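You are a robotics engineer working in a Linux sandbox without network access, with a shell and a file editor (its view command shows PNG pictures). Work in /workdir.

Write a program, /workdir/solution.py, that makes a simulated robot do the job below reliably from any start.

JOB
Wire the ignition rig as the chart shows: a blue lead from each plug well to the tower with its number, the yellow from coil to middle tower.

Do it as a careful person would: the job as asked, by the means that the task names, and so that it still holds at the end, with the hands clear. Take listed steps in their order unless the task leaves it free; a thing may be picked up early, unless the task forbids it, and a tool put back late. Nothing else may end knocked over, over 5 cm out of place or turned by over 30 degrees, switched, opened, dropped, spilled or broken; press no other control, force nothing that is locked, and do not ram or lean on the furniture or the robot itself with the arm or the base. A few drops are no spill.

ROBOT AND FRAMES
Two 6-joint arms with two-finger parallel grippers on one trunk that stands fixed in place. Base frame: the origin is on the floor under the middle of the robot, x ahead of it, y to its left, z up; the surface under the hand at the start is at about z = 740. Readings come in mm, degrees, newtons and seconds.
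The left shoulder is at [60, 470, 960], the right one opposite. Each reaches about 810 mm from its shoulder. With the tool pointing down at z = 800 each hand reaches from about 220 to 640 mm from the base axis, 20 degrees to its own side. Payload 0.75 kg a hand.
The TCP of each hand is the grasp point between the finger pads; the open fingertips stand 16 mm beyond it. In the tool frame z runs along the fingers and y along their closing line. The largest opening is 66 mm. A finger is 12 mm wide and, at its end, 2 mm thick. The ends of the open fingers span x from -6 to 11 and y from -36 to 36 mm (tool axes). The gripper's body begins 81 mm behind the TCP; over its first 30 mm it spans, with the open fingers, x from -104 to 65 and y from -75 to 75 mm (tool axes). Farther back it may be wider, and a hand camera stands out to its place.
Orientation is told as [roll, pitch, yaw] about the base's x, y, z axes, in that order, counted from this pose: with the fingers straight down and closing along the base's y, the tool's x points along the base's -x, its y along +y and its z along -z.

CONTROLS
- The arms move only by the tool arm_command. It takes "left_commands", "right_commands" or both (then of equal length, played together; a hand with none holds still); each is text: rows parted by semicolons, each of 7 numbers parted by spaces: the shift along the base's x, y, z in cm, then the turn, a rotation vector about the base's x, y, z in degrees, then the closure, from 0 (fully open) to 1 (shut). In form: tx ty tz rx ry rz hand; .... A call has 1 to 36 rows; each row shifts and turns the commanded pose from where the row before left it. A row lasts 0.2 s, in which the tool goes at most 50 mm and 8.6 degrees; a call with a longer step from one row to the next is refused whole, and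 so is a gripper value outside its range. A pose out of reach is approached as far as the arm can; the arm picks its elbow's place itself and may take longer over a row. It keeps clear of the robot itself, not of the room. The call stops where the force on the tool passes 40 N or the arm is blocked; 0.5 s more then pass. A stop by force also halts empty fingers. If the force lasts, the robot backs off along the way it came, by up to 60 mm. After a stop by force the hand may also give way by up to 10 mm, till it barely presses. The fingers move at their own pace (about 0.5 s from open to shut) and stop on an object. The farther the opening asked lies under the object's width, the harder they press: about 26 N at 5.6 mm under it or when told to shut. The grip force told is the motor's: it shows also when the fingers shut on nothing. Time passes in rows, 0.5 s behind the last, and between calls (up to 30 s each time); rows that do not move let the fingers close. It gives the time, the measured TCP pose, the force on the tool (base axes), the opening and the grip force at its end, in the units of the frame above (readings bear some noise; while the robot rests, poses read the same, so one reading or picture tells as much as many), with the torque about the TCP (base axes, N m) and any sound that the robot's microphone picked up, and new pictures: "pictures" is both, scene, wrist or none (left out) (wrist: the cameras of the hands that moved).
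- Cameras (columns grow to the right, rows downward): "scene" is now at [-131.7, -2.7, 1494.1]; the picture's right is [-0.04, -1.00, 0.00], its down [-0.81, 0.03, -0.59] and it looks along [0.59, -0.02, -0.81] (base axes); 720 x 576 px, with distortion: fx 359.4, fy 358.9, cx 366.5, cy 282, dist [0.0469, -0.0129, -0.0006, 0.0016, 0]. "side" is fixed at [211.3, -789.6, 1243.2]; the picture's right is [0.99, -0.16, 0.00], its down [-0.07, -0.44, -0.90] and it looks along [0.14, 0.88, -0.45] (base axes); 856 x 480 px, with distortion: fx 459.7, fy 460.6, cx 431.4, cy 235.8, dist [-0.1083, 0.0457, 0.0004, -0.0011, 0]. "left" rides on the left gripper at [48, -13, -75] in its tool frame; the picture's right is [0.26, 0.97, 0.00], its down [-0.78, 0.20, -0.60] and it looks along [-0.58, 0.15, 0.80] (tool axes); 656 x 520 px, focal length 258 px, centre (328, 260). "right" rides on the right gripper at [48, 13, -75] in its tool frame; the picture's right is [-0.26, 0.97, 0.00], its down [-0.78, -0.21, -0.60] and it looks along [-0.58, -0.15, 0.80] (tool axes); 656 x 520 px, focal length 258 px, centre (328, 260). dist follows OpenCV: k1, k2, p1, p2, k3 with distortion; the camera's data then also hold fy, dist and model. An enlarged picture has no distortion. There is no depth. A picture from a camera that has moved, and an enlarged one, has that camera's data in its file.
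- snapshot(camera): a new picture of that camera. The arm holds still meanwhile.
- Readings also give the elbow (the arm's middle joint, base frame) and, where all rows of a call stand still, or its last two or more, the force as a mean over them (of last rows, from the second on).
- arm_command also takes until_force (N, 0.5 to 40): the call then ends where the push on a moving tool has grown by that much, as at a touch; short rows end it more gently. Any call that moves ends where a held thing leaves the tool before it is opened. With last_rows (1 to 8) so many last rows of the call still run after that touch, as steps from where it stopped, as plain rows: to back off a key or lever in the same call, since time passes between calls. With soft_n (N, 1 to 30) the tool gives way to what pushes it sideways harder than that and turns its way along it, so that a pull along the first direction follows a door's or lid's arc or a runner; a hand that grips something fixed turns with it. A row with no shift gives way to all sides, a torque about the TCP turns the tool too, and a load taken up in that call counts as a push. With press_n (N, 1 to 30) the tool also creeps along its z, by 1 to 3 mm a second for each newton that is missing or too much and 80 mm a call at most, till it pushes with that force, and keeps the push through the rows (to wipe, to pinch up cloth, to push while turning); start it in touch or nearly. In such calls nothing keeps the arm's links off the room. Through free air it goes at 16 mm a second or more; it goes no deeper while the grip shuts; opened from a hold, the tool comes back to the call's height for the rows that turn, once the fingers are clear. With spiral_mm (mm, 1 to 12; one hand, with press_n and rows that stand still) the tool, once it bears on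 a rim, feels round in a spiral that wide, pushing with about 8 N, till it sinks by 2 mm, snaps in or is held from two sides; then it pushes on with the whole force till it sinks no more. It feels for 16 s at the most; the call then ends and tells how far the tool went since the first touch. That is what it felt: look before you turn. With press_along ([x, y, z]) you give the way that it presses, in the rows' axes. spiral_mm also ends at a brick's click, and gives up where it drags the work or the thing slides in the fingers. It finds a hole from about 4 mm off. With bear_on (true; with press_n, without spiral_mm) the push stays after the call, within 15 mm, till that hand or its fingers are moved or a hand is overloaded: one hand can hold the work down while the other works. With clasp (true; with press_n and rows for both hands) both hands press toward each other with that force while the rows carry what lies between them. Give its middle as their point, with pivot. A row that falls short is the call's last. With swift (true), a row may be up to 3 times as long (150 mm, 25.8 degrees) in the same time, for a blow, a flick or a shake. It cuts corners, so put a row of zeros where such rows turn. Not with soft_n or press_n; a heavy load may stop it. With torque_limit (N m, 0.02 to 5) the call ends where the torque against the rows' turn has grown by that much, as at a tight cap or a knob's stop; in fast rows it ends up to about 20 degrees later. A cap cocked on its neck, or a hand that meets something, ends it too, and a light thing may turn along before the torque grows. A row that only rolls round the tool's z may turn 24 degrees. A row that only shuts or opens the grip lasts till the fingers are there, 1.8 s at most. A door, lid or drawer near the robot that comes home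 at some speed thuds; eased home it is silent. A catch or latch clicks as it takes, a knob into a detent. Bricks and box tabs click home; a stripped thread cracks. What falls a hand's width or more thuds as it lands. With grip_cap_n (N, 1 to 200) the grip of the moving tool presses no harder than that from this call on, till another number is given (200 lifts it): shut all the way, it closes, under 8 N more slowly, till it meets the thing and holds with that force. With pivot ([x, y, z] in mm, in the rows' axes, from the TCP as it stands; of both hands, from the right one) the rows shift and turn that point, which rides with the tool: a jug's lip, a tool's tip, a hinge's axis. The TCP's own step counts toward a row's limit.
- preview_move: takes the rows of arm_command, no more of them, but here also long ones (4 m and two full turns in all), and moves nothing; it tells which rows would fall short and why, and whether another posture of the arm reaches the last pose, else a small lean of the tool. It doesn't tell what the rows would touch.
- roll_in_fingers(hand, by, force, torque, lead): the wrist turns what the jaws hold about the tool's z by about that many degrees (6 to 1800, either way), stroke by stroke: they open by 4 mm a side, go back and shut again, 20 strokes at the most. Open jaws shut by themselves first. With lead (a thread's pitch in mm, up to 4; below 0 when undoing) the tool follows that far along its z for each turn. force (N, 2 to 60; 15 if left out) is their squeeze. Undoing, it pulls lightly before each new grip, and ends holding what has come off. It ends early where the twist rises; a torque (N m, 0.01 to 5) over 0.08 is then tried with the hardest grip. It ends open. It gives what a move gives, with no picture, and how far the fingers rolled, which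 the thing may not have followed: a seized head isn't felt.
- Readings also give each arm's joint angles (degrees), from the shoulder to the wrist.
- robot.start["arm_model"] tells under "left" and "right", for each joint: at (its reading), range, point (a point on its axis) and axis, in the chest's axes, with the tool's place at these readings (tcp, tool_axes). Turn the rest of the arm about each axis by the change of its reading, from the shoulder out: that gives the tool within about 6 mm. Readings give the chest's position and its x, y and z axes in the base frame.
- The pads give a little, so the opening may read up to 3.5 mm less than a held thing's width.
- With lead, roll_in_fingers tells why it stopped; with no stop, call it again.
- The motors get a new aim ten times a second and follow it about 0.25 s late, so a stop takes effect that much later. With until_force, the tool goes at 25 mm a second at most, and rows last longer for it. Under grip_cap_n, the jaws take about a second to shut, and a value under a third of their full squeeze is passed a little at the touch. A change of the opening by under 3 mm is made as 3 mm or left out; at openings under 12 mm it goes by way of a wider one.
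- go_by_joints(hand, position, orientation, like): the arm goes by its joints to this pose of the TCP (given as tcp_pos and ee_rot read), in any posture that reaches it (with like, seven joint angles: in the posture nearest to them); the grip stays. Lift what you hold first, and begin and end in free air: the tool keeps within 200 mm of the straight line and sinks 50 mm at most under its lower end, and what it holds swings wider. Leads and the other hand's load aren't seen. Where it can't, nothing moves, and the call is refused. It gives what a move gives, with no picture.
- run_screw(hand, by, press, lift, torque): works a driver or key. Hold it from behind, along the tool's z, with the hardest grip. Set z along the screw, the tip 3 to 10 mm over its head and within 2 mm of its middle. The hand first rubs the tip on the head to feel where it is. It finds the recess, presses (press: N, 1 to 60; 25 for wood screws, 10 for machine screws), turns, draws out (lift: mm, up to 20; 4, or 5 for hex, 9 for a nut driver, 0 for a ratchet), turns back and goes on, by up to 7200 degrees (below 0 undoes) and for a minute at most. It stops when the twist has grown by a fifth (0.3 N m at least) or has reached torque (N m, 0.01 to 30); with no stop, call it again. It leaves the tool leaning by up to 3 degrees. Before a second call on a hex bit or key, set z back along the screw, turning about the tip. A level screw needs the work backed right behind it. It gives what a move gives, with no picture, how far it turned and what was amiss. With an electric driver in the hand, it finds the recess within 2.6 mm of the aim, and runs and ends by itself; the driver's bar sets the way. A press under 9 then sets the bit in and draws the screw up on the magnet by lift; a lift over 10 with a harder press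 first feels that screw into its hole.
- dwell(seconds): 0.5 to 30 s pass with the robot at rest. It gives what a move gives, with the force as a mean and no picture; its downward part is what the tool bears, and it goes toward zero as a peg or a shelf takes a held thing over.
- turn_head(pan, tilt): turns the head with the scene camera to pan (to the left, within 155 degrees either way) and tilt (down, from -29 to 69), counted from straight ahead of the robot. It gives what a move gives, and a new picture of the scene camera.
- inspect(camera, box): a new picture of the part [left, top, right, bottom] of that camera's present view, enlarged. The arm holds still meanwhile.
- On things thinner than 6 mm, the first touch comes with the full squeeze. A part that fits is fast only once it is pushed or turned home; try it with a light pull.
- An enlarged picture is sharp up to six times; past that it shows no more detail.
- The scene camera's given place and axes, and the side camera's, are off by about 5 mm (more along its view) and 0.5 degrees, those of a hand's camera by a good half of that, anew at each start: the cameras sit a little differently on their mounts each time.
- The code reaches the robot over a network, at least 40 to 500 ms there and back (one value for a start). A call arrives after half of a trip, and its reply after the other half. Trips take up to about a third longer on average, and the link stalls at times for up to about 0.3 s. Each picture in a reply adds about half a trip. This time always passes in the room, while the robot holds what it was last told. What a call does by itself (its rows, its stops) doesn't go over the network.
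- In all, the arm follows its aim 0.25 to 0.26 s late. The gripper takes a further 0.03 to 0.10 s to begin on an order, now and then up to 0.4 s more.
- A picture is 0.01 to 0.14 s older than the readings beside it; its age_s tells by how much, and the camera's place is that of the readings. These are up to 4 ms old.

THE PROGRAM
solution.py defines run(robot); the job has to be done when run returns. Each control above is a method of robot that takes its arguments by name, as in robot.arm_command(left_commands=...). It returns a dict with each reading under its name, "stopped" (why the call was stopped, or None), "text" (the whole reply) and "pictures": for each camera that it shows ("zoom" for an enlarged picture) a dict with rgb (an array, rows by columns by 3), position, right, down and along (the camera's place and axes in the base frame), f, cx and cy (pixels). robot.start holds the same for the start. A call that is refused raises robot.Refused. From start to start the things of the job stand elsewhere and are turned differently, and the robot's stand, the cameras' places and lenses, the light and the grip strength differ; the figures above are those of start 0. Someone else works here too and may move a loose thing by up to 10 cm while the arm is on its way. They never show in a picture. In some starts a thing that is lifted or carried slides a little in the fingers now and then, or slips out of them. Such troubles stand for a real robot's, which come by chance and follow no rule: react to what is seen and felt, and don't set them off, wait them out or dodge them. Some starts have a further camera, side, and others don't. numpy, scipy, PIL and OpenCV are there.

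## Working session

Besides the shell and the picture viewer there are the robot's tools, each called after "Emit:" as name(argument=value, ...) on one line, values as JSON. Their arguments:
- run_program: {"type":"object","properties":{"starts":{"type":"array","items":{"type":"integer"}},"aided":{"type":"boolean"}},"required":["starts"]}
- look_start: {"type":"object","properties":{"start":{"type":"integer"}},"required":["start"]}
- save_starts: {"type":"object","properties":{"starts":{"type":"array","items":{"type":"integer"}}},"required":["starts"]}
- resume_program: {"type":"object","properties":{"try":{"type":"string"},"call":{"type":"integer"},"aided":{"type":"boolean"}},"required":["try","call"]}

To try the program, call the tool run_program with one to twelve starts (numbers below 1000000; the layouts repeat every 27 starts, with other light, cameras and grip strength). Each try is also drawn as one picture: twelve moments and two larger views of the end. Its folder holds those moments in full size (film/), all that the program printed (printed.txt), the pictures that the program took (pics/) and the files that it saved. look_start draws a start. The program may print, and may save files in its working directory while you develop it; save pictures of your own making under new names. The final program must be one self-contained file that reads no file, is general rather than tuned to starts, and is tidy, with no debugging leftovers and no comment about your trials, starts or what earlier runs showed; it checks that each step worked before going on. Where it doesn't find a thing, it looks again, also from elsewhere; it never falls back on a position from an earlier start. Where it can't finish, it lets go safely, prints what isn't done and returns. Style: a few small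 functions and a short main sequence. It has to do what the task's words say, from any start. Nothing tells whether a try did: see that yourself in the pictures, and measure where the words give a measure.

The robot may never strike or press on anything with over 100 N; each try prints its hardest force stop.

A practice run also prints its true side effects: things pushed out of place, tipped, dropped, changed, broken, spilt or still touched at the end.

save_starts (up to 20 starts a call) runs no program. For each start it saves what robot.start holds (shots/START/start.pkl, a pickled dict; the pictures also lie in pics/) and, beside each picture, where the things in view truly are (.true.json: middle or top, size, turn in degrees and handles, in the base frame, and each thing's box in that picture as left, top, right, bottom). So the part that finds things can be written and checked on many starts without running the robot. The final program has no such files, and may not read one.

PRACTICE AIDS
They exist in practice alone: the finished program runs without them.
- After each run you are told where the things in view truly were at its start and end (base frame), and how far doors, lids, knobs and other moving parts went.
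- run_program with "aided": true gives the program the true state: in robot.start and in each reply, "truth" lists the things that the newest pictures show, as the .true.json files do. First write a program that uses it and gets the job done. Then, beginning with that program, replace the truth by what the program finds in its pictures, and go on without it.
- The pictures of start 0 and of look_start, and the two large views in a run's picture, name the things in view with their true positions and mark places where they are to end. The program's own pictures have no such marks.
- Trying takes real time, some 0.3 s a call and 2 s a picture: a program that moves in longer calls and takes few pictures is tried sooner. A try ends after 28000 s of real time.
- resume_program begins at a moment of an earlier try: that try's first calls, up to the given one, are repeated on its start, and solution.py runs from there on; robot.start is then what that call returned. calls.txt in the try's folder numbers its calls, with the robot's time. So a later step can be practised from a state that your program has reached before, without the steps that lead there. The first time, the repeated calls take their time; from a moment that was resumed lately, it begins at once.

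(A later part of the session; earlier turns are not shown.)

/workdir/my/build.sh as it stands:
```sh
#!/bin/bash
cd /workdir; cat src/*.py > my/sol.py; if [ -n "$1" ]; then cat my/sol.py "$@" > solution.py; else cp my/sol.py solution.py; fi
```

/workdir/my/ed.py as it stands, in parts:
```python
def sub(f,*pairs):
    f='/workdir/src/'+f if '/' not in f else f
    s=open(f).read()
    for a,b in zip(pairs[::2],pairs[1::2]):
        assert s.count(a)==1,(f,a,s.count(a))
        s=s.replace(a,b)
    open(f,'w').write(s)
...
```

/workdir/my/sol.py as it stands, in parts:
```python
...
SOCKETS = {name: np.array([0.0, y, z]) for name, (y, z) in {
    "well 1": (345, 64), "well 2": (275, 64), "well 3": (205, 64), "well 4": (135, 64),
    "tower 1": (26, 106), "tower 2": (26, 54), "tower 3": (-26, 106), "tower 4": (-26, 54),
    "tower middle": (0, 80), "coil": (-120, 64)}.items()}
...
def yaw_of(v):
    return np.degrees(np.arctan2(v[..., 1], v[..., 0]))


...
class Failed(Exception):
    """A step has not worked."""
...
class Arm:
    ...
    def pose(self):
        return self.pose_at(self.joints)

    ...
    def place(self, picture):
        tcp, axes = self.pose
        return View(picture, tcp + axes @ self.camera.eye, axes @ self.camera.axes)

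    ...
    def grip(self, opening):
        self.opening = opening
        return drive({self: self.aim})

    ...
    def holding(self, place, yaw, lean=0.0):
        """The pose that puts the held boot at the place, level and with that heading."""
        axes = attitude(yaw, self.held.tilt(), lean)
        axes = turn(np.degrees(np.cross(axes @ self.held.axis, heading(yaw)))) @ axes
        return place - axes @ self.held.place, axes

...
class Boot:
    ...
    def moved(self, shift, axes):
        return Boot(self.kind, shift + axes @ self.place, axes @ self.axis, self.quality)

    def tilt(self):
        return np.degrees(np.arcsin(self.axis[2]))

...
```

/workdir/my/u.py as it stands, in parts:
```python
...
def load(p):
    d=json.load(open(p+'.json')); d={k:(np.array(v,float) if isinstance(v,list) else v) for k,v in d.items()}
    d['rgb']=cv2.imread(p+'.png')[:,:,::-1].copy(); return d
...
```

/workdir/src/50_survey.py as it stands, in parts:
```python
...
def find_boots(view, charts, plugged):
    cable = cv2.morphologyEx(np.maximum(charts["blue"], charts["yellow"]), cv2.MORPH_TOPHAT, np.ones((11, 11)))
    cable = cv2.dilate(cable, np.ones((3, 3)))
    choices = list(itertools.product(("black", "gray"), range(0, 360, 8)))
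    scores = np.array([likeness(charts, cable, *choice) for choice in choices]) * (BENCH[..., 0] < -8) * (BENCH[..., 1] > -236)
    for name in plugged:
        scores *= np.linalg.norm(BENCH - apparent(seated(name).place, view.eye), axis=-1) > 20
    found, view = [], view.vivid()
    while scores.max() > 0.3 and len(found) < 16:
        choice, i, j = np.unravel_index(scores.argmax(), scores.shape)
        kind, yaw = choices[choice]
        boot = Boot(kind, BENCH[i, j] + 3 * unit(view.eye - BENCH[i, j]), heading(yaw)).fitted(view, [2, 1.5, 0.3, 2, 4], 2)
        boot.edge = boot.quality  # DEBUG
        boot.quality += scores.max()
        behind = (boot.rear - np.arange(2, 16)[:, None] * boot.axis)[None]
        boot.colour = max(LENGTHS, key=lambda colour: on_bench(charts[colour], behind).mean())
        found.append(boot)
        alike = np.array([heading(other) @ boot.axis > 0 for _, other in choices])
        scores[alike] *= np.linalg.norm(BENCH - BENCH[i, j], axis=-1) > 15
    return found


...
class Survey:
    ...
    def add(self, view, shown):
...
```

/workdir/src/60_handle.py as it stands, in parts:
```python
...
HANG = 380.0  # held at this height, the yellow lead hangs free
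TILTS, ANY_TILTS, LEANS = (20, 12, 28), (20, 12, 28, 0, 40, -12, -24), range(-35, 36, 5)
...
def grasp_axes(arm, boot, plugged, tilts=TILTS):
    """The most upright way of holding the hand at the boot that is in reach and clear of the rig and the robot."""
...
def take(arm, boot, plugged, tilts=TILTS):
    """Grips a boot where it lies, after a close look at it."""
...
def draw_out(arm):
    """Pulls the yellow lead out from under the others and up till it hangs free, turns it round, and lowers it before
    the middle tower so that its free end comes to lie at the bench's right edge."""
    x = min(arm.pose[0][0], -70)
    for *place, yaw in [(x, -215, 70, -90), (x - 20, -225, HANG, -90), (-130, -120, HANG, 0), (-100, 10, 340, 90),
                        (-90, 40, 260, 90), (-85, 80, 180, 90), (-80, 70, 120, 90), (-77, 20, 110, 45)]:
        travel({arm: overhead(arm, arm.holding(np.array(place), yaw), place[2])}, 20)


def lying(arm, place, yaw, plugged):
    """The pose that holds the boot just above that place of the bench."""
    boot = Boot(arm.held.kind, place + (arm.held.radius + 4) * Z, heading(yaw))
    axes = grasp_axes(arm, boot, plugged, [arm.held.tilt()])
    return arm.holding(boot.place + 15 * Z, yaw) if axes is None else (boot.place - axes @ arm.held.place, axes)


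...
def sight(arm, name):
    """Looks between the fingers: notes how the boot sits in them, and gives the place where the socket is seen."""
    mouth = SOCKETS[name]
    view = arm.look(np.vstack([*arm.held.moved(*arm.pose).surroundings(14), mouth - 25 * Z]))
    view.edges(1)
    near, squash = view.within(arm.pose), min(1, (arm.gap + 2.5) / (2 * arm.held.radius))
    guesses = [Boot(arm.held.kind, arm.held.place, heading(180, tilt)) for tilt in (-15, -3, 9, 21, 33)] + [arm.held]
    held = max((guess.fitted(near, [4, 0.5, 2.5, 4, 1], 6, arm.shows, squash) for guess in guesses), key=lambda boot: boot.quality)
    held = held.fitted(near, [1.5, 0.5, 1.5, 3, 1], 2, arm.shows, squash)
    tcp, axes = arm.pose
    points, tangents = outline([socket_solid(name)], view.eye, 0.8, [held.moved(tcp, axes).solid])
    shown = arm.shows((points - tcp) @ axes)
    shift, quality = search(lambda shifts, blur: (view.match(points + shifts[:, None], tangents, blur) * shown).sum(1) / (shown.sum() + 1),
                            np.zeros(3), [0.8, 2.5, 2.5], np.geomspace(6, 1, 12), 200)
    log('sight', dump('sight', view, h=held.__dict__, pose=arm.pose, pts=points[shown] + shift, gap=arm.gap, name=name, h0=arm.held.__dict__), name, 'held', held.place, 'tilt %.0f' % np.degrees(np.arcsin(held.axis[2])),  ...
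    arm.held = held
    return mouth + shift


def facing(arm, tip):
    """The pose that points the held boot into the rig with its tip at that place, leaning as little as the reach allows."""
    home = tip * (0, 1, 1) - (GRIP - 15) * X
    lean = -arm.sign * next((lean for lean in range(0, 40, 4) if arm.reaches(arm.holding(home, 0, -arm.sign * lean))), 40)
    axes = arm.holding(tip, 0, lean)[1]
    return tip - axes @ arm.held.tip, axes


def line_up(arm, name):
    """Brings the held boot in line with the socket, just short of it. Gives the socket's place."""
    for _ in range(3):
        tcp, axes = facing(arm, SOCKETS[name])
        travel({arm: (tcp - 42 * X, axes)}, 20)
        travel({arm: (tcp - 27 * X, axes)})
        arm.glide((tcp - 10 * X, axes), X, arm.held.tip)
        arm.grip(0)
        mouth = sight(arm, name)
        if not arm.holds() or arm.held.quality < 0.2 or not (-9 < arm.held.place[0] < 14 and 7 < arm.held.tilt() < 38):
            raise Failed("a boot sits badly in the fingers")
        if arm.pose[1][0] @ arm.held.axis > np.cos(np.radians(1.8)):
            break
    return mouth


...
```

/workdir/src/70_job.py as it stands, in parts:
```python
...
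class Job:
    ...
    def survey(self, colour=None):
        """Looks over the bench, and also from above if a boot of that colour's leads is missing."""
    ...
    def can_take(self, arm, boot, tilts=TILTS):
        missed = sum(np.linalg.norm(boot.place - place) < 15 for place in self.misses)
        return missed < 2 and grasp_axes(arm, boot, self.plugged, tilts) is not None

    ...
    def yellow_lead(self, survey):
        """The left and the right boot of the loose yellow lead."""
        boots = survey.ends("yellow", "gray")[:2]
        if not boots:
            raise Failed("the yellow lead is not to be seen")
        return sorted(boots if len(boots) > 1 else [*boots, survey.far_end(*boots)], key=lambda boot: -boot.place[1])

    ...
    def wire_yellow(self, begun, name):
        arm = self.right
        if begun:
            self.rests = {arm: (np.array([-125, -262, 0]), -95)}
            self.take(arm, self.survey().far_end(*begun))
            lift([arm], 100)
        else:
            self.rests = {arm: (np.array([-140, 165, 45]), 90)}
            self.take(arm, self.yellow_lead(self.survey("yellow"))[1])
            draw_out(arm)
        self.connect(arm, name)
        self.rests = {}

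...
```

```bash
cd /workdir && python3 - <<'E'
import sys;sys.path.insert(0,'my')
from ed import *
sub('50_survey.py','''        boot.quality += scores.max()
''','''        boot.quality += scores.max() * (boot.quality > 0.09)
''')
sub('60_handle.py','''    axes = grasp_axes(arm, boot, plugged, [arm.held.tilt()])
    return arm.holding(boot.place + 15 * Z, yaw) if axes is None else (boot.place - axes @ arm.held.place, axes)
''','''    for tilts in ([arm.held.tilt()], TILTS):
        axes = grasp_axes(arm, boot, plugged, tilts)
        if axes is not None:
            return boot.place - axes @ arm.held.place, axes
    return arm.holding(boot.place + 15 * Z, yaw)
''','''    x = min(arm.pose[0][0], -70)
    for *place, yaw in [(x, -215, 70, -90), (x - 20, -225, HANG, -90), (-130, -120, HANG, 0), (-100, 10, 340, 90),
                        (-90, 40, 260, 90), (-85, 80, 180, 90), (-80, 70, 120, 90), (-77, 20, 110, 45)]:
''','''    boot = arm.held.moved(*arm.pose)
    x, y, yaw = min(boot.place[0], -70), boot.place[1], yaw_of(boot.axis)
    up = [(x, -215, 70, -90), (x - 20, -225, HANG, -90)] if yaw < -40 else [(x, y, 130, yaw), (-130, y, HANG, yaw)]
    across = [(-130, -120, HANG, 0)] if yaw < 0 else []
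    down = [(-100, 10, 340, 90), (-90, 40, 260, 90), (-85, 80, 180, 90), (-80, 70, 120, 90), (-77, 20, 110, 45)]
    for *place, yaw in up + across + down:
''','''        if arm.pose[1][0] @ arm.held.axis > np.cos(np.radians(1.8)):
            break
    return mouth
''','''        boot = arm.held.moved(*arm.pose)
        facing_it = mouth is not None and np.linalg.norm((boot.tip - mouth)[1:]) < 7
        if facing_it and boot.axis[0] > np.cos(np.radians(limit)):
            return mouth
    raise Failed(f"a boot won't line up with {name}")
''','''    for _ in range(3):
        tcp, axes = facing(arm, SOCKETS[name])''','''    for limit in (1.8, 1.8, 3, 5):
        tcp, axes = facing(arm, SOCKETS[name])''',
'''    return mouth + shift
''','''    return mouth + shift if quality > 0.07 else None
''','and gives the place where the socket is seen."""','and gives the place of the socket if it is seen."""')
sub('70_job.py','''            self.rests = {arm: (np.array([-140, 165, 45]), 90)}
            self.take(arm, self.yellow_lead(self.survey("yellow"))[1])
            draw_out(arm)
''','''            left, right = self.yellow_lead(self.survey("yellow"))
            self.rests = {arm: (np.array([-110, -165, 0]), -90)}
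            self.take(arm, right if self.can_take(arm, right) or not self.can_take(arm, left) else left)
            draw_out(arm)
            self.rests = {arm: (np.array([-90, 165, 58]), 90)}
''')
E
grep -h '^sight' runs/02[234]_*/log.txt | sed 's/  */ /g' | awk '{q=$(NF-2); print q}' | sort -n | head -12 | tr '\n' ' '; echo
cat > my/e30.py <<'E'

# fault injection for practising the recoveries (development only)
_run0, _line0, _done = run, line_up, set()
_MODE = [None]
def line_up(arm, name):
    mouth = _line0(arm, name)
    kind, names = _MODE[0]
    if name in names and name not in _done:
        _done.add(name)
        if kind == 'drop':
            arm.grip(27); arm.grip(0)
        raise Failed('INJECTED %s %s' % (kind, name))
    return mouth
def run(robot):
    _MODE[0] = MODES[round(robot.start['left_tcp_pos'][0] + robot.start['right_tcp_pos'][1])]
    _run0(robot)
E
cat > my/modes.py <<'E'
import sys,pickle
M=eval(sys.argv[1]);out={}
for n,m in M.items():
    s=pickle.load(open(f'/workdir/shots/{n}/start.pkl','rb'));k=round(s['left_tcp_pos'][0]+s['right_tcp_pos'][1])
    for d in (-1,0,1):
        assert k+d not in out,n
        out[k+d]=m
open('/tmp/modes.py','w').write('\nMODES=%r\n'%out)
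E
python3 my/modes.py "{56:('lay',['tower 2','well 2','tower middle','coil','well 1']), 64:('lay',['tower 4','well 4','tower middle','coil','well 3']), 84:('drop',['tower 2','well 4','coil','well 1']), 63:('drop',['well 2','tower 4','well 3']), 66:('drop',['tower middle','tower 3']), 65:('drop',['tower 1'])}" && my/build.sh my/dbg.py /tmp/modes.py my/e30.py && python3 my/t24.py "[1]" runs/024_start32/011_survey.pkl runs/023_start40/0{11,37}_survey.pkl runs/022_start13/011_survey.pkl
```

```text
0.00 0.10 0.14 0.15 0.15 0.16 0.16 0.16 0.16 0.16 0.16 0.16 
024_start32/011 1 MISS bg(-284,169)0.69 bg(-285,107)0.65 NEW
1 black [[1.03, 1.04, 1.11], [0.21, 0.21, 0.24]]
1 gray [[0.73, 0.74, 1.07], [0.17, 0.18, 0.19]]
```

```bash
cd /workdir && ls && wc -l src/* solution.py && tail -60 solution.py
```

```text
__pycache__
my
pics
runs
shots
solution.py
src
src_023
start0
   131 src/10_head.py
   120 src/20_view.py
   297 src/30_arm.py
    61 src/40_boot.py
   149 src/50_survey.py
   248 src/60_handle.py
   234 src/70_job.py
  1319 solution.py
  2559 total
    for A in aims:
        log('   . %.1f' % reply['clock'], A.side[0], A.pose[0], 'lag', A.aim - A.joints, 'F', A.force, 'gap', A.gap, extra or '')
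def true_boots(A, truth):
    E = [np.array(e) for l in truth if 'lead' in l['name'] for e in l.get('corners', [])]
    out = []
    for t in truth:
        if 'boot' in t['name'] and E:
            c = np.array(t['centre']); e = min(E, key=lambda e: np.linalg.norm(e - c)); ax = unit(c - e) @ A.turned
            kind = 'black' if 'plug' in t['name'] else 'gray'
            out.append(Boot(kind, (c - A.origin) @ A.turned + ax * ((9 if kind == 'black' else 14.5) - GRIP), ax))
    return out
_ARMS = {}
_JOB = []
_REC = open('rec.pkl', 'wb')
_trace0 = trace
def trace(aims, reply):
    _trace0(aims, reply)
    for A in aims: _ARMS[A.side] = A
    st = {s: {k: (v.__dict__ if isinstance(v, Boot) else v) for k, v in A.__dict__.items() if k not in ('robot', 'camera')} | dict(eye=A.camera.eye, axes=A.camera.axes) for s, A in _ARMS.items()}
    if _JOB and hasattr(_JOB[-1], 'head'):
        J = _JOB[-1]; st['job'] = dict(plugged=set(J.plugged), couples=J.couples[-8:], rests={a.side: r for a, r in J.rests.items()}, head=(J.head.origin, J.head.turned, J.head.view.eye, J.head.view.axes, J.head.view.f, J.head.view.centre, J.head.view.rgb.shape))
    pickle.dump(dict(reply={k: v for k, v in reply.items() if k not in ('pictures', 'text', 'truth')}, st=st, moved=[A.side for A in aims]), _REC); _REC.flush()
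def revive(robot, st):
    arms = []
    for side in ('left', 'right'):
        A = Arm.__new__(Arm); A.__dict__.update(st[side]); A.robot = robot
        for k, v in st[side].items():
            if isinstance(v, dict) and 'kind' in v: setattr(A, k, Boot(v['kind'], v['place'], v['axis'], v['quality']))
        A.camera = View(dict(rgb=np.zeros((520, 656, 3)), f=258, cx=328, cy=260, right=X, down=Y, along=Z), A.eye, A.axes); arms.append(A); _ARMS[side] = A
    return arms
def peek(A, tag):
    if 'truth' not in A.robot.start: return
    r = A.robot.snapshot(camera='scene')
    T = r['truth']; T = T['things'] if isinstance(T, dict) else T
    E = [(np.array(e) - A.origin) @ A.turned for l in T if 'coil lead' in l['name'] for e in l.get('corners', [])]
    log('peek', tag, A.pose[0], 'ends', *E)
def revive_job(robot, st):
    J = Job.__new__(Job); J.robot = robot; J.left, J.right = J.arms = tuple(revive(robot, st)); j = st['job']; _JOB.append(J)
    J.misses = []; J.plugged, J.couples, J.rests = j['plugged'], j['couples'], {a: j['rests'][a.side] for a in J.arms if a.side in j['rests']}
    H = J.head = Head.__new__(Head); H.robot = robot; H.origin, H.turned, eye, axes, f, c, shape = j['head']
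    H.view = View(dict(rgb=np.zeros(shape), f=f, cx=c[0] + .5, cy=c[1] + .5, right=X, down=Y, along=Z), eye, axes)
    return J

MODES={82: ('lay', ['tower 2', 'well 2', 'tower middle', 'coil', 'well 1']), 83: ('lay', ['tower 2', 'well 2', 'tower middle', 'coil', 'well 1']), 84: ('lay', ['tower 2', 'well 2', 'tower middle', 'coil', 'well 1']), 140: ('lay', ['tower 4', 'well 4', 'tower middle', 'coil', 'well 3']), 141: ('lay', ['tower 4', 'well 4', 'tower middle', 'coil', 'well 3']), 142: ('lay', ['tower 4', 'well 4', 'tower middle', 'coil', 'well 3']), 184: ('drop', ['tower 2', 'well 4', 'coil', 'well 1']), 185: ('drop', ['tower 2', 'well 4', 'coil', 'well 1']), 186: ('drop', ['tower 2', 'well 4', 'coil', 'well 1']), 102: ('drop', ['well 2', 'tower 4', 'well 3']), 103: ('drop', ['well 2', 'tower 4', 'well 3']), 104: ('drop', ['well 2', 'tower 4', 'well 3']), 78: ('drop', ['tower middle', 'tower 3']), 79: ('drop', ['tower middle', 'tower 3']), 80: ('drop', ['tower middle', 'tower 3']), 199: ('drop', ['tower 1']), 200: ('drop', ['tower 1']), 201: ('drop', ['tower 1'])}

# fault injection for practising the recoveries (development only)
_run0, _line0, _done = run, line_up, set()
_MODE = [None]
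def line_up(arm, name):
    mouth = _line0(arm, name)
    kind, names = _MODE[0]
    if name in names and name not in _done:
        _done.add(name)
        if kind == 'drop':
            arm.grip(27); arm.grip(0)
        raise Failed('INJECTED %s %s' % (kind, name))
    return mouth
def run(robot):
    _MODE[0] = MODES[round(robot.start['left_tcp_pos'][0] + robot.start['right_tcp_pos'][1])]
    _run0(robot)
```

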